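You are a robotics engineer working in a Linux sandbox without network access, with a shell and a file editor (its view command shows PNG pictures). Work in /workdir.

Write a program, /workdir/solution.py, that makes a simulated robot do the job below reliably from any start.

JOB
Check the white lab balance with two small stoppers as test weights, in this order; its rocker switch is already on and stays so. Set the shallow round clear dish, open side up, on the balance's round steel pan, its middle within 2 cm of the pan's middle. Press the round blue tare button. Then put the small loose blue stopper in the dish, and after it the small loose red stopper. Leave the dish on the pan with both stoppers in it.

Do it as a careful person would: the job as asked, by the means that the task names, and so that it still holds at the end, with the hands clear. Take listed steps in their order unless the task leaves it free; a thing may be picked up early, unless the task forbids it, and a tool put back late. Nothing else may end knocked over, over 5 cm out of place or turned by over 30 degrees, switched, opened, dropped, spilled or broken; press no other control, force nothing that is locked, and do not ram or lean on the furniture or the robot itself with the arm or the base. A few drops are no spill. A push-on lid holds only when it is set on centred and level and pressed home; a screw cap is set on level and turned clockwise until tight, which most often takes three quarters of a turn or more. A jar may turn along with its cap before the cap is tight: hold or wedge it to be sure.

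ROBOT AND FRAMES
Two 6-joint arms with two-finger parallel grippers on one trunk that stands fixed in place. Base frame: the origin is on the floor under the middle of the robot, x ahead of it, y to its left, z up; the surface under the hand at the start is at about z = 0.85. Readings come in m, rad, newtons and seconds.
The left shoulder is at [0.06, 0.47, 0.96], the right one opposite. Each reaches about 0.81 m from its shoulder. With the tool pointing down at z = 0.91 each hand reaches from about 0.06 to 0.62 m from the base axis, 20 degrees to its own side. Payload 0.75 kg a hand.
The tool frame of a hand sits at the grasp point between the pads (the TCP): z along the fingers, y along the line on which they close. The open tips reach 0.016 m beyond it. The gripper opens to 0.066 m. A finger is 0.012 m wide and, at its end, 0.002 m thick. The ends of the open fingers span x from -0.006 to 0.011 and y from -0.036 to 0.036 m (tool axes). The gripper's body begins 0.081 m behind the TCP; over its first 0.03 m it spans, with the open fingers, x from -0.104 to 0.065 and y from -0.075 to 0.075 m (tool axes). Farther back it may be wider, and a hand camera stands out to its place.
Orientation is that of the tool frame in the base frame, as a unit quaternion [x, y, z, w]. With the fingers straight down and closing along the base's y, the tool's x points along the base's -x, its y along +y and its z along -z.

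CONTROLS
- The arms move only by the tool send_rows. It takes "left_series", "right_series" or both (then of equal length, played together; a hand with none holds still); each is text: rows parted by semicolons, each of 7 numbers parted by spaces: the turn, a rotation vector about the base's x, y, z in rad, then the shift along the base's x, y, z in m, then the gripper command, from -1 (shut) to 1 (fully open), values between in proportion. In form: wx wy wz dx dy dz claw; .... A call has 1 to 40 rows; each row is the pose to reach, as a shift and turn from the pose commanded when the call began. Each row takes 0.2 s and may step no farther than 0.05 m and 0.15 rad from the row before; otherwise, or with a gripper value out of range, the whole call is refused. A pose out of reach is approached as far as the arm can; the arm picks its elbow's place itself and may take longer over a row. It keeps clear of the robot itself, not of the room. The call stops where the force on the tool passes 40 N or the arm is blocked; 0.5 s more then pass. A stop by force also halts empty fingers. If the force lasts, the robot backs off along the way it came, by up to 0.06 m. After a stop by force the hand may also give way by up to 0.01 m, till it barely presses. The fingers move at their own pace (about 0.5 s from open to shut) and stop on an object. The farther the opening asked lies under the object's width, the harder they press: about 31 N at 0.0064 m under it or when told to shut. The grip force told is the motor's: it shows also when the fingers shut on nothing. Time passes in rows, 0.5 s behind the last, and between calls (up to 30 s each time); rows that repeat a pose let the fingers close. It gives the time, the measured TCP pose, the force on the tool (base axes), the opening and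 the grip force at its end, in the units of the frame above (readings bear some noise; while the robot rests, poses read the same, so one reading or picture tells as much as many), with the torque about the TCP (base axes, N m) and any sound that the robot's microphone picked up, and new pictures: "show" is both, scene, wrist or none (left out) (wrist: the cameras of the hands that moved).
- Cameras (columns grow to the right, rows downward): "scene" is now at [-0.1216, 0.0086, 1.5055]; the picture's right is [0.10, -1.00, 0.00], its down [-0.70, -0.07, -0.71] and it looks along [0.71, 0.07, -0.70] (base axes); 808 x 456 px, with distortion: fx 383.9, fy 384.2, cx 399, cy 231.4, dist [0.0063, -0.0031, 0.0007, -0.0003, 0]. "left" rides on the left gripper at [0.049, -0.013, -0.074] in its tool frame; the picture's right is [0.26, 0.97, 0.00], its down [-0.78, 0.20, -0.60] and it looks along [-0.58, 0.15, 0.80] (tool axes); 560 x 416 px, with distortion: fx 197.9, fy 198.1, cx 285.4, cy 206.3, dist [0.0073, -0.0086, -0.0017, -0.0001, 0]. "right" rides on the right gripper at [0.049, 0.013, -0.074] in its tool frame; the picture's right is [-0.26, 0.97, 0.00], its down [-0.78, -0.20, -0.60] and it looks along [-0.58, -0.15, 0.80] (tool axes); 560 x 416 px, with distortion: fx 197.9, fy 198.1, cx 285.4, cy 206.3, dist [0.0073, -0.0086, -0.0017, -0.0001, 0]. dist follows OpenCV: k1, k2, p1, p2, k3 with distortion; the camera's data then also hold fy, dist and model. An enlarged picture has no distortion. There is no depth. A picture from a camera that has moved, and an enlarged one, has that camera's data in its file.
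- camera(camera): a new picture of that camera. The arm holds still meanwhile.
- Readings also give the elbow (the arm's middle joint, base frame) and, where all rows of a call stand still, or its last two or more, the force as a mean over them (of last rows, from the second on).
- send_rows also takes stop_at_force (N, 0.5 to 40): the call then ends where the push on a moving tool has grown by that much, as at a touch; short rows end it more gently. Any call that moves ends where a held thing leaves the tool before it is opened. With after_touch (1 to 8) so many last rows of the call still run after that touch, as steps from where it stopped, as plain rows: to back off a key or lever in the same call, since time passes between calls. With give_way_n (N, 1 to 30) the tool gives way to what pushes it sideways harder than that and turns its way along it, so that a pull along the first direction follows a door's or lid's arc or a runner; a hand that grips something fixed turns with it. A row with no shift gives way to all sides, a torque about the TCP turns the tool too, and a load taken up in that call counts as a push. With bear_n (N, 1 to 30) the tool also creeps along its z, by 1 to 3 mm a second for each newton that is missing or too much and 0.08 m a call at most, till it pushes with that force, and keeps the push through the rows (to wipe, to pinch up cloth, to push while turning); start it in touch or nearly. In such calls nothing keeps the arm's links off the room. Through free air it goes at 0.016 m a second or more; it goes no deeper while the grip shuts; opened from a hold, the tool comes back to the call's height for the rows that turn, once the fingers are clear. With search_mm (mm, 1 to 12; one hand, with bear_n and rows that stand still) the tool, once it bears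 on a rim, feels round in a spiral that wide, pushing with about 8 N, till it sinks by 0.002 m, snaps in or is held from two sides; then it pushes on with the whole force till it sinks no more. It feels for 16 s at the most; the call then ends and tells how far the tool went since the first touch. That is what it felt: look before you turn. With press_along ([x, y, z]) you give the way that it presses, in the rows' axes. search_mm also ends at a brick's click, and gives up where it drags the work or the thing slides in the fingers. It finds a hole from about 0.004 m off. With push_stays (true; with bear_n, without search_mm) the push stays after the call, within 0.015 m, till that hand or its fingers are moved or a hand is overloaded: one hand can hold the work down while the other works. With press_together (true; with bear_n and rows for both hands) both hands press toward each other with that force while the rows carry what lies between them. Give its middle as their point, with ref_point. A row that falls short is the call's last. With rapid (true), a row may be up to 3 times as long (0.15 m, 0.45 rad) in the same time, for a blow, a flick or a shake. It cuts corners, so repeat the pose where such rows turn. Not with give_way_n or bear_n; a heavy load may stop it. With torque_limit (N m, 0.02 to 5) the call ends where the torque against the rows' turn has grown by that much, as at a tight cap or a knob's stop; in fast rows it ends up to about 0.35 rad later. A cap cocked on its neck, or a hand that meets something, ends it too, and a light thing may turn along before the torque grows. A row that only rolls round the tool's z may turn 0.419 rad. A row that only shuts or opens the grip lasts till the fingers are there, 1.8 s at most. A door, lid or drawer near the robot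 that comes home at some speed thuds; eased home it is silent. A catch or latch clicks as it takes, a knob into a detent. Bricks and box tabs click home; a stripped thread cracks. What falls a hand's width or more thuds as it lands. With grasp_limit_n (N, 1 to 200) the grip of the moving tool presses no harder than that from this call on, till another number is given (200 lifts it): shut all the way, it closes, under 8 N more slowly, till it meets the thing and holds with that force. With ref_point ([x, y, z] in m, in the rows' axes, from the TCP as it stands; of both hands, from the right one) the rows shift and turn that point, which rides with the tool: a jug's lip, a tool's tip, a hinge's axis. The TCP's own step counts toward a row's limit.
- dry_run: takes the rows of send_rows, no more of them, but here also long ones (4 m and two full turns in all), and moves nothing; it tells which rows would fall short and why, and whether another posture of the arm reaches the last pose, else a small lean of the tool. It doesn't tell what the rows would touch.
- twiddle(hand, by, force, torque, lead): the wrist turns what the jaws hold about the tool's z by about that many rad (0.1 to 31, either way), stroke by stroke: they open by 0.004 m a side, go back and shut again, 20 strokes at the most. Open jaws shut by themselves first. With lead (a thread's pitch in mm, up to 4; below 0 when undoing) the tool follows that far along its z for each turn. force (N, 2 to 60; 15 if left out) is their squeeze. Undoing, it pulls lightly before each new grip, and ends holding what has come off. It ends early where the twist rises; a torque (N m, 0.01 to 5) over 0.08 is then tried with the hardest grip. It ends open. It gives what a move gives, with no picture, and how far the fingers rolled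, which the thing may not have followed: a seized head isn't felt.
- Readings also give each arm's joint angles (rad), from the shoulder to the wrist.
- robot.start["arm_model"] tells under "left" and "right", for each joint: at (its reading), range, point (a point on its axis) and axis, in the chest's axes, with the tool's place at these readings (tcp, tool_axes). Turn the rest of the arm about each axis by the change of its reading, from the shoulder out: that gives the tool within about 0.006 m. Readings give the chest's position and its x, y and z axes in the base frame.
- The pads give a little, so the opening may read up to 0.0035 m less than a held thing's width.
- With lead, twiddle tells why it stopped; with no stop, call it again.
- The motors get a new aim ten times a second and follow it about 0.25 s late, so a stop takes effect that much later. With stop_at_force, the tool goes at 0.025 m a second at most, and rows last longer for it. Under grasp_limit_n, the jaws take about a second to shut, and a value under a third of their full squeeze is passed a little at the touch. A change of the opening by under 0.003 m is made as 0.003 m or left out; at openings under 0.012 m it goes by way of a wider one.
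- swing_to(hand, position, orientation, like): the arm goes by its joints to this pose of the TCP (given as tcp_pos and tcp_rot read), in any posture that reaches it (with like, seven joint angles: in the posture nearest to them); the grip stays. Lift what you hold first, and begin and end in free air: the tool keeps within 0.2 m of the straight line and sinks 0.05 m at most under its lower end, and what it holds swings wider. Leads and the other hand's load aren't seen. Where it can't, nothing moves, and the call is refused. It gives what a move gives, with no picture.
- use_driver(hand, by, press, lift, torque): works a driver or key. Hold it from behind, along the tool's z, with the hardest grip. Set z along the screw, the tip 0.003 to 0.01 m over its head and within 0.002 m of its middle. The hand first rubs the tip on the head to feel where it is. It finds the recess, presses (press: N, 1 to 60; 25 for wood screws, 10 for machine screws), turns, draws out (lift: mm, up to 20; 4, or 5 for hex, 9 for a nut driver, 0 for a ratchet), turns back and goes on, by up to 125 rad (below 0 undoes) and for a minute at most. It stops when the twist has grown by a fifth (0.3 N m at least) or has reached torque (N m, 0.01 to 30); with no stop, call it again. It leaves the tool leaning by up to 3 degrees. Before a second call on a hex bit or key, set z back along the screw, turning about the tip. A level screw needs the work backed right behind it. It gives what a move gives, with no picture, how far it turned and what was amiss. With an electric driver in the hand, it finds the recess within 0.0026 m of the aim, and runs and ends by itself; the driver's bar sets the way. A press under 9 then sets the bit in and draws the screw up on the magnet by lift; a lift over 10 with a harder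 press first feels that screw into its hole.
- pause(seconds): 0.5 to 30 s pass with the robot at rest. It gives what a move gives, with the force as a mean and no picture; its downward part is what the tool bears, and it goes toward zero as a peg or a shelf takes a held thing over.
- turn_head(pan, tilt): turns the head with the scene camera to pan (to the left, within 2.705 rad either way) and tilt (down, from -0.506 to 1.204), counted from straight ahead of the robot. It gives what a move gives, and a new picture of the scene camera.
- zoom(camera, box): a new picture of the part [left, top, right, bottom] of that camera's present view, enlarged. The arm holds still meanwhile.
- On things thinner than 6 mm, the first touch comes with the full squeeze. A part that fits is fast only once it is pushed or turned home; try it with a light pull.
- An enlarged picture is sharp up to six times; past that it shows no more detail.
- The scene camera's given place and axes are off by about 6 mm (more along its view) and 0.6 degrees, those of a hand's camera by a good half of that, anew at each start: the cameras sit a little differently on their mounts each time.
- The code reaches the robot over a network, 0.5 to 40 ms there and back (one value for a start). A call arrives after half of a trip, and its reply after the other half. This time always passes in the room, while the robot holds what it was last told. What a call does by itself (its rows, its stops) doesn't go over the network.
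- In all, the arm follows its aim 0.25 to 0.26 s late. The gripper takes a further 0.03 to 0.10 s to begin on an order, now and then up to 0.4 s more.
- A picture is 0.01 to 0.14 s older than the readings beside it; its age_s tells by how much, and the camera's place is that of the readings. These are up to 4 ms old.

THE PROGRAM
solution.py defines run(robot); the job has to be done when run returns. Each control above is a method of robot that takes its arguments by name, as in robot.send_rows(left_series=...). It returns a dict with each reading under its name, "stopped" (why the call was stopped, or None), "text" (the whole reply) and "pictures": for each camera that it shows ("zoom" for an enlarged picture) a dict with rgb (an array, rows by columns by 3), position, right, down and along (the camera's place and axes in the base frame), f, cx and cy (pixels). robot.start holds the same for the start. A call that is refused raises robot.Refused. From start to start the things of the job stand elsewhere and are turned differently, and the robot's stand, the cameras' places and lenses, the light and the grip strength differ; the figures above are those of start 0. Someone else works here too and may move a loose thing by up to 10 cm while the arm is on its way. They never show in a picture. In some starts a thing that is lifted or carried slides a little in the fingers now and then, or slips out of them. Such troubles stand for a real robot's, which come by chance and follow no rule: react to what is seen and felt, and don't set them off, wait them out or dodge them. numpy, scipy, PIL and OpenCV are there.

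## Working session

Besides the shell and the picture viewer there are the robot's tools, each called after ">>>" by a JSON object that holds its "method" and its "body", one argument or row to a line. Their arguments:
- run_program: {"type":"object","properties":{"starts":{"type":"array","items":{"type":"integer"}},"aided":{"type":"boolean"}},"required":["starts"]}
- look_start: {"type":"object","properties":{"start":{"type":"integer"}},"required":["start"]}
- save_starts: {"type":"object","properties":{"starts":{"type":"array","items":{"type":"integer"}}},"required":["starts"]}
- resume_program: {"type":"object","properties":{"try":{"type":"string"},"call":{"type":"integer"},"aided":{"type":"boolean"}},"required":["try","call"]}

Start 0 reads:
time_s: 0.0
left_tcp_pos: [0.2566, 0.3311, 1.1621]
left_tcp_rot: [0.0, 1.0, 0.003, -0.003]
left_wrist_force: [0.6, -0.5, 0.6]
left_moment: [0.01, 0.05, -0.04]
left_width: 0.0661
left_finger_force: 0.0
left_joint angles: [0.616, -0.332, 0.0, 1.566, -0.002, 1.915, 0.614]
left_elbow: [0.026, 0.4939, 1.2628]
right_tcp_pos: [0.3959, -0.4691, 1.0366]
right_tcp_rot: [0.001, 1.0, 0.001, -0.005]
right_wrist_force: [-0.9, 0.2, -0.5]
right_moment: [0.01, 0.0, 0.02]
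right_width: 0.0661
right_finger_force: 0.1
right_joint angles: [0.002, -0.068, 0.0, 1.73, 0.002, 1.491, 0.002]
right_elbow: [0.099, -0.47, 1.263]
chest position: [0.0, -0.0001, 0.9599]
chest axes: [[1.0, 0.0, 0.0], [0.0, 1.0, 0.0], [0.0, 0.0, 1.0]]
head pan, tilt: [0.099, 0.778]
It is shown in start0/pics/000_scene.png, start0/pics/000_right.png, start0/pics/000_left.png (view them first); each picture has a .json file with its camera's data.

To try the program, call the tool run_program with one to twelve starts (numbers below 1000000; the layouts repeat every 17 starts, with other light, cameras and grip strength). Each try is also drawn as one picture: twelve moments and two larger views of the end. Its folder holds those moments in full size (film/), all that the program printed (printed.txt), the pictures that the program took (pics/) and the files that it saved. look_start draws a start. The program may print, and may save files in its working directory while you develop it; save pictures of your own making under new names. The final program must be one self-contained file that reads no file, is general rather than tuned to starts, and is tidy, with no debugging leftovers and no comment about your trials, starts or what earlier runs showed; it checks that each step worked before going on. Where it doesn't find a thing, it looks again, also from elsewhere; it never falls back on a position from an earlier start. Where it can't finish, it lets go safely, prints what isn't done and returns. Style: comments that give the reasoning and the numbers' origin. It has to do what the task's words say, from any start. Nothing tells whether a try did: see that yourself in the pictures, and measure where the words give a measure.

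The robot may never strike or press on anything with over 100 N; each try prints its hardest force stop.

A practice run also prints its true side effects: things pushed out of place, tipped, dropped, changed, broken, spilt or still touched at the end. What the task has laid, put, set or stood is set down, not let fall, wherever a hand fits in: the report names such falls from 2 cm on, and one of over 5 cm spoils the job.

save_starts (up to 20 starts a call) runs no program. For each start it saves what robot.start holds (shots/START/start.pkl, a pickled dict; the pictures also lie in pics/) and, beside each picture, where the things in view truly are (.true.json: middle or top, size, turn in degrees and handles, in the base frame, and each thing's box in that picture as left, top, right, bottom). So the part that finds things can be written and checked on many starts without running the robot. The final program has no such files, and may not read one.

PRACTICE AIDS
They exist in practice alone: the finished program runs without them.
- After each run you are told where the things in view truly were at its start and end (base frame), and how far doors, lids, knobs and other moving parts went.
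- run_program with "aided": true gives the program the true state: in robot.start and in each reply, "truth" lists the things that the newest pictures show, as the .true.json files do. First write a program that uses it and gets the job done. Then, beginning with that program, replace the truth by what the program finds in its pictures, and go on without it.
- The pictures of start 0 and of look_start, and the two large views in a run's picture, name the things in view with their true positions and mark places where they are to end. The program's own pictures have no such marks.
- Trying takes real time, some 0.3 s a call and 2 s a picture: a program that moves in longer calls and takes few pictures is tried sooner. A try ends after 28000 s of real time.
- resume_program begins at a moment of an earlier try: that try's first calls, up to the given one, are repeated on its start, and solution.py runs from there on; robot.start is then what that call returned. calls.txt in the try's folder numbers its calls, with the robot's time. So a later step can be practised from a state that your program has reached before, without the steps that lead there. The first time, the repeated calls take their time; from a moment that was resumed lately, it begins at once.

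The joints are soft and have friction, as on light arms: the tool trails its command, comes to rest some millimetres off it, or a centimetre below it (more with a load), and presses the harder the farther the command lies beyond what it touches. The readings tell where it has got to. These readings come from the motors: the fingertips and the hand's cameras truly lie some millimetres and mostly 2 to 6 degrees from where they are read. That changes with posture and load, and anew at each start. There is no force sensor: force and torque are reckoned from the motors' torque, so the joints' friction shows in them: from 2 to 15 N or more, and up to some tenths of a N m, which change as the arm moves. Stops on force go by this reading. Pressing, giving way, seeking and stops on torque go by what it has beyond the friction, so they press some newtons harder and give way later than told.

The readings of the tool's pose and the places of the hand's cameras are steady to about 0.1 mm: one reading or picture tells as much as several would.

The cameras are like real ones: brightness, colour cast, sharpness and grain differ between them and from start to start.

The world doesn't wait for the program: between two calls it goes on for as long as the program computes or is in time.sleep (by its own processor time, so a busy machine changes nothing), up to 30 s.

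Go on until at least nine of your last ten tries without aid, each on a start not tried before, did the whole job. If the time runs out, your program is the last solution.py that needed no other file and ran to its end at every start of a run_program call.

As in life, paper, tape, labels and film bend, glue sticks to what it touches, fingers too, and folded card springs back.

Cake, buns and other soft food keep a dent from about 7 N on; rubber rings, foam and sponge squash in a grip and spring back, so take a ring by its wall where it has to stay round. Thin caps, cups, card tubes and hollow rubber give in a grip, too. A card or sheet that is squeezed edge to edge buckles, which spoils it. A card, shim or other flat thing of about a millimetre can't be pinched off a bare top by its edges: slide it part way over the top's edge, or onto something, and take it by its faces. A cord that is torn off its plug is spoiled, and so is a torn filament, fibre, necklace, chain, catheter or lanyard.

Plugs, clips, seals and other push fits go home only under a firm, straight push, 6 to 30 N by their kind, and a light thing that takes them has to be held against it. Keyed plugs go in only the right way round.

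```bash
cd /workdir; ls -laR . | head -50; cat start0/pics/*.json; nproc; free -g; python3 -c "import cv2, numpy, scipy, sys; print(cv2.__version__, numpy.__version__, scipy.__version__, sys.version)"; pip list 2>/dev/null
```

```text
.:
total 16
drwxr-xr-x  4 agent agent 4096 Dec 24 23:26 .
drwxr-xr-x 22 root  root  4096 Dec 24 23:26 ..
drwxr-xr-x  2 agent agent 4096 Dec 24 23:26 pics
drwxr-xr-x  3 agent agent 4096 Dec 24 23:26 start0

./pics:
total 8
drwxr-xr-x 2 agent agent 4096 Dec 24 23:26 .
drwxr-xr-x 4 agent agent 4096 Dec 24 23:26 ..

./start0:
total 12
drwxr-xr-x 3 agent agent 4096 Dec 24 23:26 .
drwxr-xr-x 4 agent agent 4096 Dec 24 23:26 ..
drwxr-xr-x 2 agent agent 4096 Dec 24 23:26 pics

./start0/pics:
total 1132
drwxr-xr-x 2 agent agent   4096 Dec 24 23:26 .
drwxr-xr-x 3 agent agent   4096 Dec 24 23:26 ..
-rw-r--r-- 1 agent agent    278 Jan  1  1970 000_left.json
-rw-r--r-- 1 agent agent 312811 Jan  1  1970 000_left.png
-rw-r--r-- 1 agent agent    280 Jan  1  1970 000_right.json
-rw-r--r-- 1 agent agent 312779 Jan  1  1970 000_right.png
-rw-r--r-- 1 agent agent    278 Jan  1  1970 000_scene.json
-rw-r--r-- 1 agent agent 504508 Jan  1  1970 000_scene.png
{"position": [0.2092, 0.3178, 1.2361], "right": [-0.2554, 0.9668, 0.0063], "down": [0.7787, 0.2019, 0.5939], "along": [0.5729, 0.1566, -0.8045], "f": 197.9, "cx": 285.4, "cy": 206.3, "fy": 198.1, "dist": [0.0073, -0.0086, -0.0017, -0.0001, 0], "model": "radial", "age_s": 0.082}{"position": [0.349, -0.4551, 1.1104], "right": [0.2569, 0.9664, -0.0013], "down": [0.7813, -0.2069, 0.5889], "along": [0.5688, -0.1523, -0.8083], "f": 197.9, "cx": 285.4, "cy": 206.3, "fy": 198.1, "dist": [0.0073, -0.0086, -0.0017, -0.0001, 0], "model": "radial", "age_s": 0.067}{"position": [-0.1216, 0.0086, 1.5055], "right": [0.0993,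 -0.9951, 0.0], "down": [-0.6987, -0.0697, -0.7121], "along": [0.7085, 0.0707, -0.7021], "f": 383.9, "cx": 399.0, "cy": 231.4, "fy": 384.2, "dist": [0.0063, -0.0031, 0.0007, -0.0003, 0], "model": "radial", "age_s": 0.063}2
               total        used        free      shared  buff/cache   available
Mem:               3           0           3           0           0           3
Swap:              0           0           0
4.12.0 2.3.5 1.16.1 3.13.15 (main, Aug  5 2026, 12:25:43) [GCC 15.3.0]
```

View /workdir/start0/pics/000_scene.png

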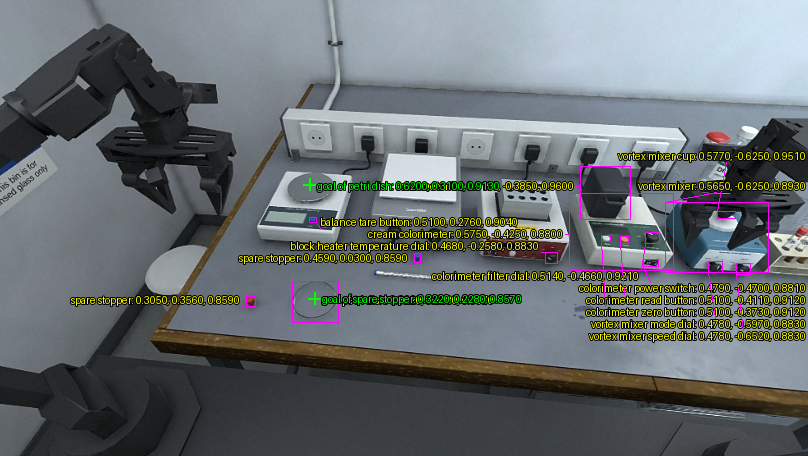

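View /workdir/start0/pics/000_right.png

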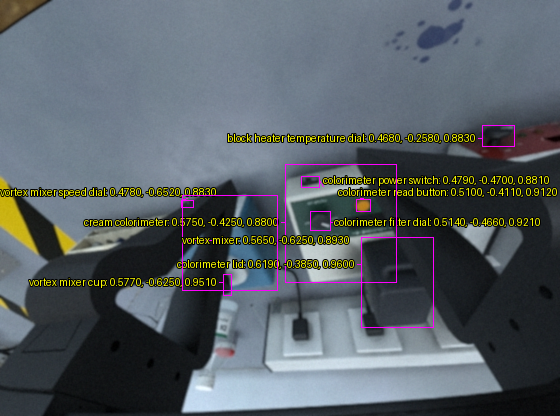

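View /workdir/start0/pics/000_left.png

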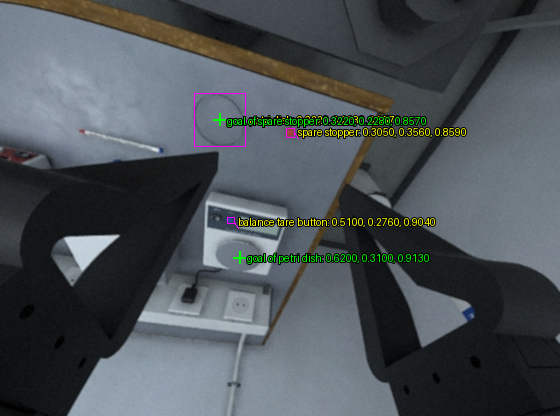

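>>> {"method": "save_starts", "body": {
  "starts": [0,1,2,3,4,5,6,7,8,9,10,11,12,13,14,15,16]
}}

```text
shots/0: start.pkl, pics/000_scene.true.json, pics/000_right.true.json, pics/000_left.true.json
shots/1: start.pkl, pics/000_scene.true.json, pics/000_right.true.json, pics/000_left.true.json
shots/2: start.pkl, pics/000_scene.true.json, pics/000_right.true.json, pics/000_left.true.json
shots/3: start.pkl, pics/000_scene.true.json, pics/000_right.true.json, pics/000_left.true.json
shots/4: start.pkl, pics/000_scene.true.json, pics/000_right.true.json, pics/000_left.true.json
shots/5: start.pkl, pics/000_scene.true.json, pics/000_right.true.json, pics/000_left.true.json
shots/6: start.pkl, pics/000_scene.true.json, pics/000_right.true.json, pics/000_left.true.json
shots/7: start.pkl, pics/000_scene.true.json, pics/000_right.true.json, pics/000_left.true.json
shots/8: start.pkl, pics/000_scene.true.json, pics/000_right.true.json, pics/000_left.true.json
shots/9: start.pkl, pics/000_scene.true.json, pics/000_right.true.json, pics/000_left.true.json
shots/10: start.pkl, pics/000_scene.true.json, pics/000_right.true.json, pics/000_left.true.json
shots/11: start.pkl, pics/000_scene.true.json, pics/000_right.true.json, pics/000_left.true.json
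shots/12: start.pkl, pics/000_scene.true.json, pics/000_right.true.json, pics/000_left.true.json
shots/13: start.pkl, pics/000_scene.true.json, pics/000_right.true.json, pics/000_left.true.json
shots/14: start.pkl, pics/000_scene.true.json, pics/000_right.true.json, pics/000_left.true.json
shots/15: start.pkl, pics/000_scene.true.json, pics/000_right.true.json, pics/000_left.true.json
shots/16: start.pkl, pics/000_scene.true.json, pics/000_right.true.json, pics/000_left.true.json
```

```bash
cd /workdir; ls -R shots/0; python3 -c "
import json,pickle
for c in ['scene','left']:
    d=json.load(open(f'shots/0/pics/000_{c}.true.json'))
    print(type(d))
    for x in (d if isinstance(d,list) else d.items()): print(x)
s=pickle.load(open('shots/0/start.pkl','rb'))
for k,v in s.items():
    if k=='pictures':
        for c,p in v.items(): print(c,{a:(b if a!='rgb' else b.shape) for a,b in p.items()})
    else: print(k,repr(v))
"
```

```text
shots/0:
pics
start.pkl

shots/0/pics:
000_left.json
000_left.png
000_left.true.json
000_right.json
000_right.png
000_right.true.json
000_scene.json
000_scene.png
000_scene.true.json
<class 'dict'>
('time_s', 0.0)
('things', [{'name': 'petri dish', 'centre': [0.322, 0.228, 0.857], 'size': [0.088, 0.088, 0.014], 'yaw': -3.0, 'tilt': 0, 'foot_top_z': [0.85, 0.864], 'box': [292, 281, 338, 322]}, {'name': 'balance pan', 'top': [0.62, 0.31, 0.913], 'size': [0.084, 0.084], 'yaw': -90.0}, {'name': 'balance tare button', 'centre': [0.51, 0.276, 0.904], 'handles': [[0.51, 0.276, 0.907]], 'moves': 'slides', 'axis': [0.0, 0.0, -1.0], 'now': -0.0, 'shut_open': [0.0, 0.002], 'box': [309, 217, 316, 222]}, {'name': 'spare stopper', 'centre': [0.459, 0.03, 0.859], 'size': [0.014, 0.014, 0.019], 'yaw': -105.0, 'tilt': 0, 'foot_top_z': [0.85, 0.869], 'box':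 [414, 253, 420, 262]}, {'name': 'spare stopper', 'centre': [0.305, 0.356, 0.859], 'size': [0.014, 0.014, 0.019], 'yaw': -23.0, 'tilt': 0, 'foot_top_z': [0.85, 0.869], 'box': [246, 296, 255, 306]}, {'name': 'colorimeter filter dial', 'centre': [0.514, -0.466, 0.921], 'handles': [[0.514, -0.466, 0.924]], 'moves': 'turns', 'axis': [0.0, 0.0, -1.0], 'pivot': [0.514, -0.466, 0.91], 'now': 0.0, 'shut_open': [0.0, 110.0], 'box': [645, 232, 659, 243]}, {'name': 'colorimeter power switch', 'centre': [0.479, -0.47, 0.881], 'handles': [[0.475, -0.469, 0.881]], 'moves': 'turns', 'axis': [0.0, 0.0, 1.0], 'pivot': [0.48, -0.47, 0.881], 'now': -9.0, 'shut_open': [-9.0, 9.0], 'box': [643, 259, 658, 266]}, {'name': 'colorimeter read button', 'centre': [0.51, -0.411, 0.912], 'handles': [[0.51, -0.411, 0.915]], 'moves': 'slides', 'axis': [0.0, 0.0, -1.0], 'now': -0.0, 'shut_open': [0.0, 0.002], 'box': [620, 236, 628, 243]}, {'name': 'colorimeter zero button', 'centre': [0.51, -0.373, 0.912], 'handles': [[0.51, -0.373, 0.915]], 'moves': 'slides', 'axis': [0.0, 0.0, -1.0], 'now': -0.0, 'shut_open': [0.0, 0.002], 'box': [601, 235, 610, 241]}, {'name': 'vortex mixer mode dial', 'centre': [0.478, -0.597, 0.883], 'handles': [[0.475, -0.597, 0.883]], 'moves': 'turns', 'axis': [1.0, 0.0, 0.0], 'pivot': [0.489, -0.597, 0.883], 'now': 50.0, 'shut_open': [0.0, 100.0], 'box': [708, 261, 722, 272]}, {'name': 'cream colorimeter', 'centre': [0.575, -0.425, 0.88], 'size': [0.16, 0.19, 0.06], 'yaw': -90.0, 'tilt': 0, 'foot_top_z': [0.85, 0.91], 'box': [569, 193, 673, 270]}, {'name': 'vortex mixer speed dial', 'centre': [0.478, -0.652, 0.883], 'handles': [[0.475, -0.652, 0.883]], 'moves': 'turns', 'axis': [1.0, 0.0, 0.0], 'pivot': [0.489, -0.652, 0.883], 'now': 0.0, 'shut_open': [0.0, 140.0], 'box': [736,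 263, 750, 274]}, {'name': 'colorimeter lid', 'centre': [0.619, -0.385, 0.96], 'handles': [[0.558, -0.385, 0.971]], 'moves': 'turns', 'axis': [0.0, 1.0, 0.0], 'pivot': [0.668, -0.385, 0.911], 'now': -0.0, 'shut_open': [0.0, 100.0], 'box': [580, 166, 630, 219]}, {'name': 'vortex mixer cup', 'centre': [0.577, -0.625, 0.951], 'moves': 'slides', 'axis': [0.0, 0.0, -1.0], 'now': -0.0, 'shut_open': [0.0, 0.003], 'box': [717, 211, 735, 218]}, {'name': 'vortex mixer', 'centre': [0.565, -0.625, 0.893], 'size': [0.125, 0.15, 0.087], 'yaw': -90.0, 'tilt': 0, 'foot_top_z': [0.85, 0.937], 'box': [665, 202, 768, 272]}, {'name': 'block heater temperature dial', 'centre': [0.468, -0.258, 0.883], 'handles': [[0.465, -0.258, 0.883]], 'moves': 'turns', 'axis': [1.0, 0.0, 0.0], 'pivot': [0.479, -0.258, 0.883], 'now': 0.0, 'shut_open': [0.0, 110.0], 'box': [545, 252, 557, 263]}])
<class 'dict'>
('time_s', 0.0)
('things', [{'name': 'petri dish', 'centre': [0.322, 0.228, 0.857], 'size': [0.088, 0.088, 0.014], 'yaw': -3.0, 'tilt': 0, 'foot_top_z': [0.85, 0.864], 'box': [194, 93, 245, 146]}, {'name': 'balance pan', 'top': [0.62, 0.31, 0.913], 'size': [0.084, 0.084], 'yaw': -90.0}, {'name': 'balance tare button', 'centre': [0.51, 0.276, 0.904], 'handles': [[0.51, 0.276, 0.907]], 'moves': 'slides', 'axis': [0.0, 0.0, -1.0], 'now': -0.0, 'shut_open': [0.0, 0.002], 'box': [227, 217, 234, 223]}, {'name': 'spare stopper', 'centre': [0.459, 0.03, 0.859], 'size': [0.014, 0.014, 0.019], 'yaw': -105.0, 'tilt': 0, 'foot_top_z': [0.85, 0.869]}, {'name': 'spare stopper', 'centre': [0.305, 0.356, 0.859], 'size': [0.014, 0.014, 0.019], 'yaw': -23.0, 'tilt': 0, 'foot_top_z': [0.85, 0.869], 'box': [286, 128, 294, 137]}, {'name': 'colorimeter filter dial', 'centre': [0.514, -0.466, 0.921], 'handles': [[0.514, -0.466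, 0.924]], 'moves': 'turns', 'axis': [0.0, 0.0, -1.0], 'pivot': [0.514, -0.466, 0.91], 'now': 0.0, 'shut_open': [0.0, 110.0]}, {'name': 'colorimeter power switch', 'centre': [0.479, -0.47, 0.881], 'handles': [[0.475, -0.469, 0.881]], 'moves': 'turns', 'axis': [0.0, 0.0, 1.0], 'pivot': [0.48, -0.47, 0.881], 'now': -9.0, 'shut_open': [-9.0, 9.0]}, {'name': 'colorimeter read button', 'centre': [0.51, -0.411, 0.912], 'handles': [[0.51, -0.411, 0.915]], 'moves': 'slides', 'axis': [0.0, 0.0, -1.0], 'now': -0.0, 'shut_open': [0.0, 0.002]}, {'name': 'colorimeter zero button', 'centre': [0.51, -0.373, 0.912], 'handles': [[0.51, -0.373, 0.915]], 'moves': 'slides', 'axis': [0.0, 0.0, -1.0], 'now': -0.0, 'shut_open': [0.0, 0.002]}, {'name': 'vortex mixer mode dial', 'centre': [0.478, -0.597, 0.883], 'handles': [[0.475, -0.597, 0.883]], 'moves': 'turns', 'axis': [1.0, 0.0, 0.0], 'pivot': [0.489, -0.597, 0.883], 'now': 50.0, 'shut_open': [0.0, 100.0]}, {'name': 'cream colorimeter', 'centre': [0.575, -0.425, 0.88], 'size': [0.16, 0.19, 0.06], 'yaw': -90.0, 'tilt': 0, 'foot_top_z': [0.85, 0.91]}, {'name': 'vortex mixer speed dial', 'centre': [0.478, -0.652, 0.883], 'handles': [[0.475, -0.652, 0.883]], 'moves': 'turns', 'axis': [1.0, 0.0, 0.0], 'pivot': [0.489, -0.652, 0.883], 'now': 0.0, 'shut_open': [0.0, 140.0]}, {'name': 'colorimeter lid', 'centre': [0.619, -0.385, 0.96], 'handles': [[0.558, -0.385, 0.971]], 'moves': 'turns', 'axis': [0.0, 1.0, 0.0], 'pivot': [0.668, -0.385, 0.911], 'now': -0.0, 'shut_open': [0.0, 100.0]}, {'name': 'vortex mixer cup', 'centre': [0.577, -0.625, 0.951], 'moves': 'slides', 'axis': [0.0, 0.0, -1.0], 'now': -0.0, 'shut_open': [0.0, 0.003]}, {'name': 'vortex mixer', 'centre': [0.565, -0.625, 0.893], 'size': [0.125, 0.15, 0.087], 'yaw': -90.0, 'tilt': 0, 'foot_top_z':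 [0.85, 0.937]}, {'name': 'block heater temperature dial', 'centre': [0.468, -0.258, 0.883], 'handles': [[0.465, -0.258, 0.883]], 'moves': 'turns', 'axis': [1.0, 0.0, 0.0], 'pivot': [0.479, -0.258, 0.883], 'now': 0.0, 'shut_open': [0.0, 110.0]}])
stopped None
text 'time_s: 0.0\nleft_tcp_pos: [0.2566, 0.3311, 1.1621]\nleft_tcp_rot: [0.0, 1.0, 0.003, -0.003]\nleft_wrist_force: [0.6, -0.5, 0.6]\nleft_moment: [0.01, 0.05, -0.04]\nleft_width: 0.0661\nleft_finger_force: 0.0\nleft_joint angles: [0.616, -0.332, 0.0, 1.566, -0.002, 1.915, 0.614]\nleft_elbow: [0.026, 0.4939, 1.2628]\nright_tcp_pos: [0.3959, -0.4691, 1.0366]\nright_tcp_rot: [0.001, 1.0, 0.001, -0.005]\nright_wrist_force: [-0.9, 0.2, -0.5]\nright_moment: [0.01, 0.0, 0.02]\nright_width: 0.0661\nright_finger_force: 0.1\nright_joint angles: [0.002, -0.068, 0.0, 1.73, 0.002, 1.491, 0.002]\nright_elbow: [0.099, -0.47, 1.263]\nchest position: [0.0, -0.0001, 0.9599]\nchest axes: [[1.0, 0.0, 0.0], [0.0, 1.0, 0.0], [0.0, 0.0, 1.0]]\nhead pan, tilt: [0.099, 0.778]'
time_s 0.0
left_tcp_pos [0.2566, 0.3311, 1.1621]
left_tcp_rot [0.0, 1.0, 0.003, -0.003]
left_wrist_force [0.6, -0.5, 0.6]
left_moment [0.01, 0.05, -0.04]
left_width 0.0661
left_finger_force 0.0
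left_joint angles [0.616, -0.332, 0.0, 1.566, -0.002, 1.915, 0.614]
left_elbow [0.026, 0.4939, 1.2628]
right_tcp_pos [0.3959, -0.4691, 1.0366]
right_tcp_rot [0.001, 1.0, 0.001, -0.005]
right_wrist_force [-0.9, 0.2, -0.5]
right_moment [0.01, 0.0, 0.02]
right_width 0.0661
right_finger_force 0.1
right_joint angles [0.002, -0.068, 0.0, 1.73, 0.002, 1.491, 0.002]
right_elbow [0.099, -0.47, 1.263]
chest position [0.0, -0.0001, 0.9599]
chest axes [[1.0, 0.0, 0.0], [0.0, 1.0, 0.0], [0.0, 0.0, 1.0]]
head pan, tilt [0.099, 0.778]
scene {'position': array([-0.1216,  0.0086,  1.5055]), 'right': array([ 0.0993, -0.9951,  0.    ]), 'down': array([-0.6987, -0.0697, -0.7121]), 'along': array([ 0.7085,  0.0707, -0.7021]), 'f': 383.9, 'cx': 399.0, 'cy': 231.4, 'fy': 384.2, 'dist': array([ 0.0063, -0.0031,  0.0007, -0.0003,  0.    ]), 'model': 'radial', 'age_s': 0.063, 'rgb': (456, 808, 3)}
right {'position': array([ 0.349 , -0.4551,  1.1104]), 'right': array([ 0.2569,  0.9664, -0.0013]), 'down': array([ 0.7813, -0.2069,  0.5889]), 'along': array([ 0.5688, -0.1523, -0.8083]), 'f': 197.9, 'cx': 285.4, 'cy': 206.3, 'fy': 198.1, 'dist': array([ 0.0073, -0.0086, -0.0017, -0.0001,  0.    ]), 'model': 'radial', 'age_s': 0.067, 'rgb': (416, 560, 3)}
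left {'position': array([0.2092, 0.3178, 1.2361]), 'right': array([-0.2554,  0.9668,  0.0063]), 'down': array([0.7787, 0.2019, 0.5939]), 'along': array([ 0.5729,  0.1566, -0.8045]), 'f': 197.9, 'cx': 285.4, 'cy': 206.3, 'fy': 198.1, 'dist': array([ 0.0073, -0.0086, -0.0017, -0.0001,  0.    ]), 'model': 'radial', 'age_s': 0.082, 'rgb': (416, 560, 3)}
arm_model {'left': {'at': [0.61593, -0.33091, 0.0, 1.56591, -0.00122, 1.91428, 0.61401], 'range': [[-3.05433, 3.05433], [-1.81514, 1.22173], [0.0, 0.0], [0.03491, 3.10669], [-3.05433, 3.05433], [-1.8326, 2.19911], [-3.05433, 3.05433]], 'point': [[0.06, 0.47, -0.048], [0.06, 0.47, 0.0], [0.06, 0.47, 0.0], [0.0264, 0.4938, 0.3031], [0.1805, 0.3847, 0.369], [0.2576, 0.3301, 0.4019], [0.257, 0.3307, 0.2972]], 'axis': [[0.0, 0.0, -1.0], [0.5778, 0.8162, 0.0], [0.0, 0.0, 0.0], [0.5778, 0.8162, 0.0], [-0.7706, 0.5455, -0.3296], [0.5775, 0.8164, 0.0011], [0.0056, -0.0053, 1.0]], 'slides': [False, False, False, False, False, False, False], 'tcp': [0.2566, 0.3312, 0.2022], 'tool_axes': [[-1.0, 0.0008, 0.0048], [0.0008, 1.0, 0.0053], [-0.0048, 0.0053, -1.0]]}, 'right': {'at': [0.0014, -0.06789, 0.0, 1.72927, 0.00122, 1.49051, 0.00157], 'range': [[-3.05433, 3.05433], [-1.81514, 1.22173], [0.0, 0.0], [0.03491, 3.10669], [-3.05433, 3.05433], [-1.8326, 2.19911], [-3.05433, 3.05433]], 'point': [[0.06, -0.47, -0.0481], [0.06, -0.47, 0.0], [0.06, -0.47, 0.0], [0.0991, -0.4699, 0.3033], [0.2982, -0.4697, 0.2852], [0.3978, -0.4695, 0.2762], [0.3967, -0.4694, 0.1715]], 'axis': [[0.0, 0.0, 1.0], [-0.0014, 1.0, 0.0], [0.0, 0.0, 0.0], [-0.0014, 1.0, 0.0], [0.9959, 0.0014, -0.0905], [-0.0013, 1.0, 0.0013], [-0.0104, 0.0013, -0.9999]], 'slides': [False, False, False, False, False, False, False], 'tcp': [0.3958, -0.4693, 0.0765], 'tool_axes': [[-1.0, 0.001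, 0.0096], [0.0011, 1.0, 0.0013], [-0.0096, 0.0013, -1.0]]}}
```

```bash
cd /workdir; python3 -c "
import json,pickle
import numpy as np
for i in range(17):
    d=json.load(open(f'shots/{i}/pics/000_scene.true.json'))
    s=pickle.load(open(f'shots/{i}/start.pkl','rb'))
    print('---',i, s['left_tcp_pos'], s['right_tcp_pos'], s['head pan, tilt'], s['pictures']['scene']['position'], s['pictures']['scene']['f'], s['pictures']['left']['f'],s['pictures']['right']['f'], s['chest position'])
    for x in d['things']:
        if any(k in x['name'] for k in ['petri','balance','stopper']): print('   ',x['name'],x.get('centre',x.get('top')),x.get('size'),x.get('yaw'),x.get('foot_top_z'),x.get('box'))
    print('    others:',sorted(set(x['name'] for x in d['things'] if not any(k in x['name'] for k in ['petri','balance','stopper']))))
"
python3 -c "
from PIL import Image
for k in range(3):
    ids=list(range(17))[k*6:k*6+6]
    W=Image.new('RGB',(1616,456*3))
    for j,i in enumerate(ids):
        W.paste(Image.open(f'shots/{i}/pics/000_scene.png'),((j%2)*808,(j//2)*456))
    W.save(f'/tmp/m{k}.png')
"
```

```text
--- 0 [0.2566, 0.3311, 1.1621] [0.3959, -0.4691, 1.0366] [0.099, 0.778] [-0.1216  0.0086  1.5055] 383.9 197.9 197.9 [0.0, -0.0001, 0.9599]
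    petri dish [0.322, 0.228, 0.857] [0.088, 0.088, 0.014] -3.0 [0.85, 0.864] [292, 281, 338, 322]
    balance pan [0.62, 0.31, 0.913] [0.084, 0.084] -90.0 None None
    balance tare button [0.51, 0.276, 0.904] None None None [309, 217, 316, 222]
    spare stopper [0.459, 0.03, 0.859] [0.014, 0.014, 0.019] -105.0 [0.85, 0.869] [414, 253, 420, 262]
    spare stopper [0.305, 0.356, 0.859] [0.014, 0.014, 0.019] -23.0 [0.85, 0.869] [246, 296, 255, 306]
    others: ['block heater temperature dial', 'colorimeter filter dial', 'colorimeter lid', 'colorimeter power switch', 'colorimeter read button', 'colorimeter zero button', 'cream colorimeter', 'vortex mixer', 'vortex mixer cup', 'vortex mixer mode dial', 'vortex mixer speed dial']
--- 1 [0.2868, 0.3049, 1.1289] [0.2893, -0.0181, 1.0605] [0.101, 0.719] [-0.1189  0.0089  1.5108] 314.2 197.9 197.9 [-0.0, -0.0, 0.9601]
    petri dish [0.292, 0.094, 0.857] [0.088, 0.088, 0.014] 90.0 [0.85, 0.864] [364, 303, 401, 339]
    balance pan [0.62, 0.26, 0.913] [0.084, 0.084] -90.0 None None
    balance tare button [0.51, 0.226, 0.904] None None None [344, 237, 350, 241]
    spare stopper [0.439, 0.044, 0.859] [0.014, 0.014, 0.019] 41.0 [0.85, 0.869] [406, 270, 411, 277]
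    spare stopper [0.435, 0.272, 0.859] [0.014, 0.014, 0.019] -101.0 [0.85, 0.869] [323, 264, 329, 272]
    balance power switch [0.51, 0.195, 0.903] None None None [353, 237, 362, 243]
    lab balance [0.585, 0.26, 0.878] [0.18, 0.22, 0.057] -90.0 [0.85, 0.907] [301, 199, 377, 260]
    balance pan [0.62, 0.26, 0.907] [0.116, 0.116, 0.011] -90.0 [0.902, 0.913] [325, 201, 362, 225]
    others: ['block heater', 'block heater power switch', 'block heater temperature dial', 'block heater timer button', 'glass thermometer', 'hotplate', 'hotplate heat dial', 'hotplate stir dial']
--- 2 [0.4398, 0.3658, 1.0622] [0.2882, -0.0313, 1.0602] [0.618, 0.848] [-0.14    0.0475  1.4996] 291.7 197.9 197.9 [0.0, 0.0001, 0.9599]
    petri dish [0.294, 0.132, 0.857] [0.088, 0.088, 0.014] 88.0 [0.85, 0.864] [452, 267, 488, 299]
    balance pan [0.62, 0.26, 0.913] [0.084, 0.084] -90.0 None None
    balance tare button [0.51, 0.226, 0.904] None None None None
    spare stopper [0.265, -0.053, 0.859] [0.014, 0.014, 0.019] 141.0 [0.85, 0.869] [535, 327, 543, 335]
    spare stopper [0.342, 0.212, 0.859] [0.014, 0.014, 0.019] 102.0 [0.85, 0.869] [448, 251, 454, 259]
    balance power switch [0.51, 0.195, 0.903] None None None [480, 208, 489, 215]
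    lab balance [0.585, 0.26, 0.878] [0.18, 0.22, 0.057] -90.0 [0.85, 0.907] [433, 165, 514, 231]
    balance pan [0.62, 0.26, 0.907] [0.116, 0.116, 0.011] -90.0 [0.902, 0.913] [463, 171, 498, 194]
    others: ['block heater', 'block heater power switch', 'block heater temperature dial', 'block heater timer button', 'glass thermometer', 'hotplate', 'hotplate heat dial', 'hotplate stir dial']
--- 3 [0.2948, 0.1972, 1.112] [0.2862, -0.0452, 1.0612] [-0.016, 0.97] [-1.3220e-01 -1.1000e-03  1.4901e+00] 322.8 197.9 197.9 [-0.0002, 0.0002, 0.9601]
    petri dish [0.301, 0.052, 0.857] [0.088, 0.088, 0.014] 77.0 [0.85, 0.864] [353, 213, 390, 247]
    balance pan [0.62, 0.26, 0.913] [0.084, 0.084] -90.0 None None
    balance tare button [0.51, 0.226, 0.904] None None None None
    spare stopper [0.438, -0.092, 0.859] [0.014, 0.014, 0.019] 5.0 [0.85, 0.869] [425, 181, 431, 189]
    spare stopper [0.435, 0.232, 0.859] [0.014, 0.014, 0.019] -172.0 [0.85, 0.869] [301, 184, 307, 192]
    balance power switch [0.51, 0.195, 0.903] None None None [313, 152, 324, 158]
    lab balance [0.585, 0.26, 0.878] [0.18, 0.22, 0.057] -90.0 [0.85, 0.907] [257, 112, 336, 176]
    balance pan [0.62, 0.26, 0.907] [0.116, 0.116, 0.011] -90.0 [0.902, 0.913] [278, 114, 319, 140]
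    others: ['block heater', 'block heater power switch', 'block heater temperature dial', 'block heater timer button', 'glass thermometer', 'hotplate', 'hotplate heat dial', 'hotplate stir dial']
--- 4 [0.4037, 0.3749, 1.0999] [0.2888, -0.0288, 1.061] [0.223, 0.878] [-0.1285  0.0179  1.4972] 383.4 197.9 197.9 [-0.0001, -0.0001, 0.9599]
    petri dish [0.309, 0.011, 0.857] [0.088, 0.088, 0.014] -92.0 [0.85, 0.864] [428, 253, 474, 294]
    balance pan [0.62, 0.26, 0.913] [0.084, 0.084] -90.0 None None
    balance tare button [0.51, 0.226, 0.904] None None None [368, 168, 375, 175]
    spare stopper [0.453, 0.02, 0.859] [0.014, 0.014, 0.019] 163.0 [0.85, 0.869] None
    spare stopper [0.374, 0.172, 0.859] [0.014, 0.014, 0.019] 93.0 [0.85, 0.869] [376, 228, 383, 237]
    balance power switch [0.51, 0.195, 0.903] None None None [379, 170, 390, 177]
    lab balance [0.585, 0.26, 0.878] [0.18, 0.22, 0.057] -90.0 [0.85, 0.907] [316, 121, 410, 199]
    balance pan [0.62, 0.26, 0.907] [0.116, 0.116, 0.011] -90.0 [0.902, 0.913] [347, 124, 392, 154]
    others: ['block heater', 'block heater power switch', 'block heater temperature dial', 'block heater timer button', 'glass thermometer', 'hotplate', 'hotplate heat dial', 'hotplate stir dial']
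--- 5 [0.3088, 0.282, 1.1463] [0.2881, -0.0348, 1.0612] [0.302, 0.867] [-0.1296  0.0242  1.498 ] 295.4 197.9 197.9 [-0.0, 0.0001, 0.96]
    petri dish [0.304, 0.208, 0.857] [0.088, 0.088, 0.014] 37.0 [0.85, 0.864] [363, 237, 397, 267]
    balance pan [0.62, 0.26, 0.913] [0.084, 0.084] -90.0 None None
    balance tare button [0.51, 0.226, 0.904] None None None [393, 185, 399, 190]
    spare stopper [0.305, -0.041, 0.859] [0.014, 0.014, 0.019] 165.0 [0.85, 0.869] [470, 270, 477, 278]
    spare stopper [0.325, 0.09, 0.859] [0.014, 0.014, 0.019] -77.0 [0.85, 0.869] [422, 251, 428, 259]
    balance power switch [0.51, 0.195, 0.903] None None None [402, 187, 411, 193]
    lab balance [0.585, 0.26, 0.878] [0.18, 0.22, 0.057] -90.0 [0.85, 0.907] [354, 148, 428, 209]
    balance pan [0.62, 0.26, 0.907] [0.116, 0.116, 0.011] -90.0 [0.902, 0.913] [378, 151, 414, 173]
    others: ['block heater', 'block heater power switch', 'block heater temperature dial', 'block heater timer button', 'glass thermometer', 'hotplate', 'hotplate heat dial', 'hotplate stir dial']
--- 6 [0.3437, 0.3338, 1.063] [0.2903, -0.0052, 1.0604] [-0.115, 0.846] [-0.1252 -0.0095  1.4998] 326.4 197.9 197.9 [-0.0001, 0.0001, 0.9599]
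    petri dish [0.316, 0.137, 0.857] [0.088, 0.088, 0.014] 89.0 [0.85, 0.864] [298, 266, 338, 301]
    balance pan [0.62, 0.26, 0.913] [0.084, 0.084] -90.0 None None
    balance tare button [0.51, 0.226, 0.904] None None None [281, 210, 288, 216]
    spare stopper [0.362, -0.199, 0.859] [0.014, 0.014, 0.019] 91.0 [0.85, 0.869] [453, 249, 460, 258]
    spare stopper [0.341, 0.255, 0.859] [0.014, 0.014, 0.019] -25.0 [0.85, 0.869] [264, 273, 271, 282]
    balance power switch [0.51, 0.195, 0.903] None None None [292, 209, 301, 215]
    lab balance [0.585, 0.26, 0.878] [0.18, 0.22, 0.057] -90.0 [0.85, 0.907] [233, 169, 314, 237]
    balance pan [0.62, 0.26, 0.907] [0.116, 0.116, 0.011] -90.0 [0.902, 0.913] [255, 172, 297, 199]
    others: ['block heater', 'block heater power switch', 'glass thermometer', 'hotplate', 'hotplate heat dial', 'hotplate stir dial']
--- 7 [0.2984, 0.2937, 1.1777] [0.3956, -0.4693, 1.0362] [0.328, 0.862] [-0.1299  0.0262  1.4986] 281.8 197.9 197.9 [0.0, -0.0001, 0.96]
    petri dish [0.286, 0.183, 0.857] [0.088, 0.088, 0.014] 169.0 [0.85, 0.864] [376, 246, 408, 275]
    balance pan [0.62, 0.26, 0.913] [0.084, 0.084] -90.0 None None
    balance tare button [0.51, 0.226, 0.904] None None None None
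    spare stopper [0.375, -0.175, 0.859] [0.014, 0.014, 0.019] -87.0 [0.85, 0.869] [526, 266, 533, 274]
    spare stopper [0.438, 0.345, 0.859] [0.014, 0.014, 0.019] -1.0 [0.85, 0.869] [358, 206, 363, 212]
    others: ['block heater temperature dial', 'block heater timer button', 'colorimeter filter dial', 'colorimeter lid', 'colorimeter power switch', 'colorimeter read button', 'colorimeter zero button', 'cream colorimeter', 'vortex mixer', 'vortex mixer mode dial', 'vortex mixer speed dial']
--- 8 [0.3986, 0.3903, 1.1111] [0.2896, -0.0134, 1.0606] [0.473, 0.953] [-0.1394  0.0346  1.4914] 292.1 197.9 197.9 [0.0001, 0.0, 0.96]
    petri dish [0.368, 0.147, 0.857] [0.088, 0.088, 0.014] -1.0 [0.85, 0.864] [425, 198, 459, 226]
    balance pan [0.62, 0.26, 0.913] [0.084, 0.084] -90.0 None None
    balance tare button [0.51, 0.226, 0.904] None None None [434, 157, 440, 161]
    spare stopper [0.259, 0.013, 0.859] [0.014, 0.014, 0.019] 149.0 [0.85, 0.869] [474, 258, 481, 266]
    spare stopper [0.405, 0.306, 0.859] [0.014, 0.014, 0.019] 76.0 [0.85, 0.869] [394, 180, 399, 188]
    balance power switch [0.51, 0.195, 0.903] None None None [442, 159, 451, 165]
    lab balance [0.585, 0.26, 0.878] [0.18, 0.22, 0.057] -90.0 [0.85, 0.907] [394, 116, 473, 183]
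    balance pan [0.62, 0.26, 0.907] [0.116, 0.116, 0.011] -90.0 [0.902, 0.913] [422, 121, 459, 145]
    others: ['block heater', 'block heater power switch', 'block heater temperature dial', 'block heater timer button', 'glass thermometer', 'hotplate', 'hotplate heat dial', 'hotplate stir dial']
--- 9 [0.2841, 0.3451, 1.1505] [0.289, -0.0208, 1.0607] [0.278, 0.717] [-0.1218  0.0244  1.5108] 338.2 197.9 197.9 [0.0001, 0.0001, 0.96]
    petri dish [0.276, 0.177, 0.857] [0.088, 0.088, 0.014] -151.0 [0.85, 0.864] [363, 308, 403, 346]
    balance pan [0.62, 0.26, 0.913] [0.084, 0.084] -90.0 None None
    balance tare button [0.51, 0.226, 0.904] None None None [388, 236, 395, 241]
    spare stopper [0.307, -0.043, 0.859] [0.014, 0.014, 0.019] -112.0 [0.85, 0.869] [481, 332, 488, 342]
    spare stopper [0.363, 0.245, 0.859] [0.014, 0.014, 0.019] 111.0 [0.85, 0.869] [365, 286, 370, 294]
    balance power switch [0.51, 0.195, 0.903] None None None [398, 238, 408, 244]
    lab balance [0.585, 0.26, 0.878] [0.18, 0.22, 0.057] -90.0 [0.85, 0.907] [345, 195, 426, 263]
    balance pan [0.62, 0.26, 0.907] [0.116, 0.116, 0.011] -90.0 [0.902, 0.913] [372, 199, 410, 223]
    others: ['block heater', 'block heater power switch', 'block heater temperature dial', 'block heater timer button', 'glass thermometer', 'hotplate', 'hotplate heat dial', 'hotplate stir dial']
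--- 10 [0.2804, 0.2171, 1.159] [0.2804, -0.0754, 1.1046] [0.337, 0.768] [-0.1255  0.0286  1.5064] 374.8 197.9 197.9 [0.0001, 0.0, 0.9601]
    petri dish [0.278, 0.042, 0.857] [0.088, 0.088, 0.014] 49.0 [0.85, 0.864] [444, 317, 491, 362]
    balance pan [0.62, 0.26, 0.913] [0.084, 0.084] -90.0 None None
    balance tare button [0.51, 0.226, 0.904] None None None [410, 219, 416, 225]
    spare stopper [0.299, -0.169, 0.859] [0.014, 0.014, 0.019] 137.0 [0.85, 0.869] [581, 356, 591, 367]
    spare stopper [0.381, 0.165, 0.859] [0.014, 0.014, 0.019] 5.0 [0.85, 0.869] [418, 276, 424, 286]
    balance power switch [0.51, 0.195, 0.903] None None None [420, 222, 431, 229]
    lab balance [0.585, 0.26, 0.878] [0.18, 0.22, 0.057] -90.0 [0.85, 0.907] [361, 172, 453, 249]
    balance pan [0.62, 0.26, 0.907] [0.116, 0.116, 0.011] -90.0 [0.902, 0.913] [392, 177, 436, 204]
    others: ['block heater', 'block heater power switch', 'block heater temperature dial', 'block heater timer button', 'glass thermometer', 'hotplate', 'hotplate heat dial', 'hotplate stir dial']
--- 11 [0.4152, 0.3872, 1.0835] [0.2868, -0.0417, 1.0602] [-0.131, 0.74] [-0.1201 -0.0115  1.5089] 339.5 197.9 197.9 [-0.0, 0.0, 0.9601]
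    petri dish [0.274, 0.042, 0.857] [0.088, 0.088, 0.014] 90.0 [0.85, 0.864] [329, 322, 373, 364]
    balance pan [0.62, 0.26, 0.913] [0.084, 0.084] -90.0 None None
    balance tare button [0.51, 0.226, 0.904] None None None [268, 250, 275, 256]
    spare stopper [0.269, -0.114, 0.859] [0.014, 0.014, 0.019] 13.0 [0.85, 0.869] [422, 329, 429, 339]
    spare stopper [0.311, 0.239, 0.859] [0.014, 0.014, 0.019] 20.0 [0.85, 0.869] [252, 332, 260, 341]
    balance power switch [0.51, 0.195, 0.903] None None None [279, 249, 290, 255]
    lab balance [0.585, 0.26, 0.878] [0.18, 0.22, 0.057] -90.0 [0.85, 0.907] [217, 207, 303, 280]
    balance pan [0.62, 0.26, 0.907] [0.116, 0.116, 0.011] -90.0 [0.902, 0.913] [241, 209, 286, 238]
    others: ['block heater', 'block heater power switch', 'block heater temperature dial', 'block heater timer button', 'glass thermometer', 'hotplate', 'hotplate heat dial', 'hotplate stir dial']
--- 12 [0.3149, 0.2759, 1.1481] [0.2879, -0.032, 1.0605] [-0.264, 0.82] [-0.1262 -0.0219  1.502 ] 290.2 197.9 197.9 [0.0, -0.0001, 0.96]
    petri dish [0.3, 0.129, 0.857] [0.088, 0.088, 0.014] -118.0 [0.85, 0.864] [276, 282, 315, 316]
    balance pan [0.62, 0.26, 0.913] [0.084, 0.084] -90.0 None None
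    balance tare button [0.51, 0.226, 0.904] None None None [251, 231, 256, 236]
    spare stopper [0.291, -0.114, 0.859] [0.014, 0.014, 0.019] 36.0 [0.85, 0.869] [388, 275, 394, 283]
    spare stopper [0.439, 0.234, 0.859] [0.014, 0.014, 0.019] -164.0 [0.85, 0.869] [251, 259, 257, 266]
    balance power switch [0.51, 0.195, 0.903] None None None [261, 228, 270, 234]
    lab balance [0.585, 0.26, 0.878] [0.18, 0.22, 0.057] -90.0 [0.85, 0.907] [205, 191, 280, 261]
    balance pan [0.62, 0.26, 0.907] [0.116, 0.116, 0.011] -90.0 [0.902, 0.913] [222, 195, 263, 221]
    others: ['block heater', 'block heater power switch', 'block heater temperature dial', 'glass thermometer', 'hotplate', 'hotplate heat dial', 'hotplate stir dial']
--- 13 [0.2825, 0.2144, 1.1429] [0.2889, -0.0293, 1.061] [0.152, 0.744] [-0.1205  0.0133  1.5085] 321.0 197.9 197.9 [0.0001, 0.0001, 0.9599]
    petri dish [0.32, 0.016, 0.857] [0.088, 0.088, 0.014] -175.0 [0.85, 0.864] [410, 290, 447, 325]
    balance pan [0.62, 0.26, 0.913] [0.084, 0.084] -90.0 None None
    balance tare button [0.51, 0.226, 0.904] None None None [358, 227, 364, 232]
    spare stopper [0.304, -0.117, 0.859] [0.014, 0.014, 0.019] -161.0 [0.85, 0.869] [482, 315, 488, 324]
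    spare stopper [0.294, 0.276, 0.859] [0.014, 0.014, 0.019] 57.0 [0.85, 0.869] [317, 296, 324, 304]
    balance power switch [0.51, 0.195, 0.903] None None None [367, 228, 377, 234]
    lab balance [0.585, 0.26, 0.878] [0.18, 0.22, 0.057] -90.0 [0.85, 0.907] [315, 192, 392, 251]
    balance pan [0.62, 0.26, 0.907] [0.116, 0.116, 0.011] -90.0 [0.902, 0.913] [340, 191, 378, 215]
    others: ['block heater', 'block heater power switch', 'block heater temperature dial', 'block heater timer button', 'glass thermometer', 'hotplate', 'hotplate heat dial', 'hotplate stir dial']
--- 14 [0.3334, 0.3565, 1.1546] [0.3963, -0.4692, 1.0368] [-0.021, 0.969] [-0.1322 -0.0015  1.4901] 347.4 197.9 197.9 [-0.0, -0.0001, 0.9602]
    petri dish [0.347, 0.079, 0.857] [0.088, 0.088, 0.014] 93.0 [0.85, 0.864] [339, 199, 379, 233]
    balance pan [0.62, 0.26, 0.913] [0.084, 0.084] -90.0 None None
    balance tare button [0.51, 0.226, 0.904] None None None [297, 149, 303, 154]
    spare stopper [0.322, -0.013, 0.859] [0.014, 0.014, 0.019] 124.0 [0.85, 0.869] [396, 218, 402, 227]
    spare stopper [0.443, 0.25, 0.859] [0.014, 0.014, 0.019] -134.0 [0.85, 0.869] [287, 180, 293, 189]
    others: ['block heater temperature dial', 'block heater timer button', 'colorimeter filter dial', 'colorimeter lid', 'colorimeter power switch', 'colorimeter read button', 'colorimeter zero button', 'cream colorimeter', 'vortex mixer', 'vortex mixer mode dial', 'vortex mixer speed dial']
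--- 15 [0.3054, 0.3513, 1.0986] [0.2899, 0.0002, 1.0599] [0.367, 0.782] [-0.127   0.0307  1.5052] 287.9 197.9 197.9 [-0.0001, 0.0, 0.9599]
    petri dish [0.279, 0.203, 0.857] [0.088, 0.088, 0.014] -146.0 [0.85, 0.864] [372, 274, 405, 304]
    balance pan [0.62, 0.26, 0.913] [0.084, 0.084] -90.0 None None
    balance tare button [0.51, 0.226, 0.904] None None None None
    spare stopper [0.45, -0.077, 0.859] [0.014, 0.014, 0.019] -86.0 [0.85, 0.869] [501, 267, 507, 274]
    spare stopper [0.297, 0.308, 0.859] [0.014, 0.014, 0.019] -85.0 [0.85, 0.869] [353, 267, 358, 274]
    balance power switch [0.51, 0.195, 0.903] None None None [415, 218, 424, 224]
    lab balance [0.585, 0.26, 0.878] [0.18, 0.22, 0.057] -90.0 [0.85, 0.907] [369, 180, 441, 240]
    balance pan [0.62, 0.26, 0.907] [0.116, 0.116, 0.011] -90.0 [0.902, 0.913] [394, 183, 428, 205]
    others: ['block heater', 'block heater power switch', 'block heater timer button', 'glass thermometer', 'hotplate', 'hotplate heat dial', 'hotplate stir dial']
--- 16 [0.3042, 0.2878, 1.1767] [0.2864, -0.0472, 1.0608] [-0.044, 0.803] [-0.1225 -0.0037  1.5034] 324.4 197.9 197.9 [-0.0001, -0.0, 0.96]
    petri dish [0.341, 0.146, 0.857] [0.088, 0.088, 0.014] -147.0 [0.85, 0.864] [310, 264, 348, 297]
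    balance pan [0.62, 0.26, 0.913] [0.084, 0.084] -90.0 None None
    balance tare button [0.51, 0.226, 0.904] None None None [301, 215, 307, 221]
    spare stopper [0.283, -0.147, 0.859] [0.014, 0.014, 0.019] 30.0 [0.85, 0.869] [451, 292, 458, 301]
    spare stopper [0.433, 0.202, 0.859] [0.014, 0.014, 0.019] 56.0 [0.85, 0.869] [308, 246, 315, 254]
    balance power switch [0.51, 0.195, 0.903] None None None [310, 215, 320, 220]
    lab balance [0.585, 0.26, 0.878] [0.18, 0.22, 0.057] -90.0 [0.85, 0.907] [255, 177, 333, 239]
    balance pan [0.62, 0.26, 0.907] [0.116, 0.116, 0.011] -90.0 [0.902, 0.913] [277, 177, 318, 203]
    others: ['block heater', 'block heater power switch', 'block heater temperature dial', 'block heater timer button', 'glass thermometer', 'hotplate', 'hotplate heat dial', 'hotplate stir dial']
```

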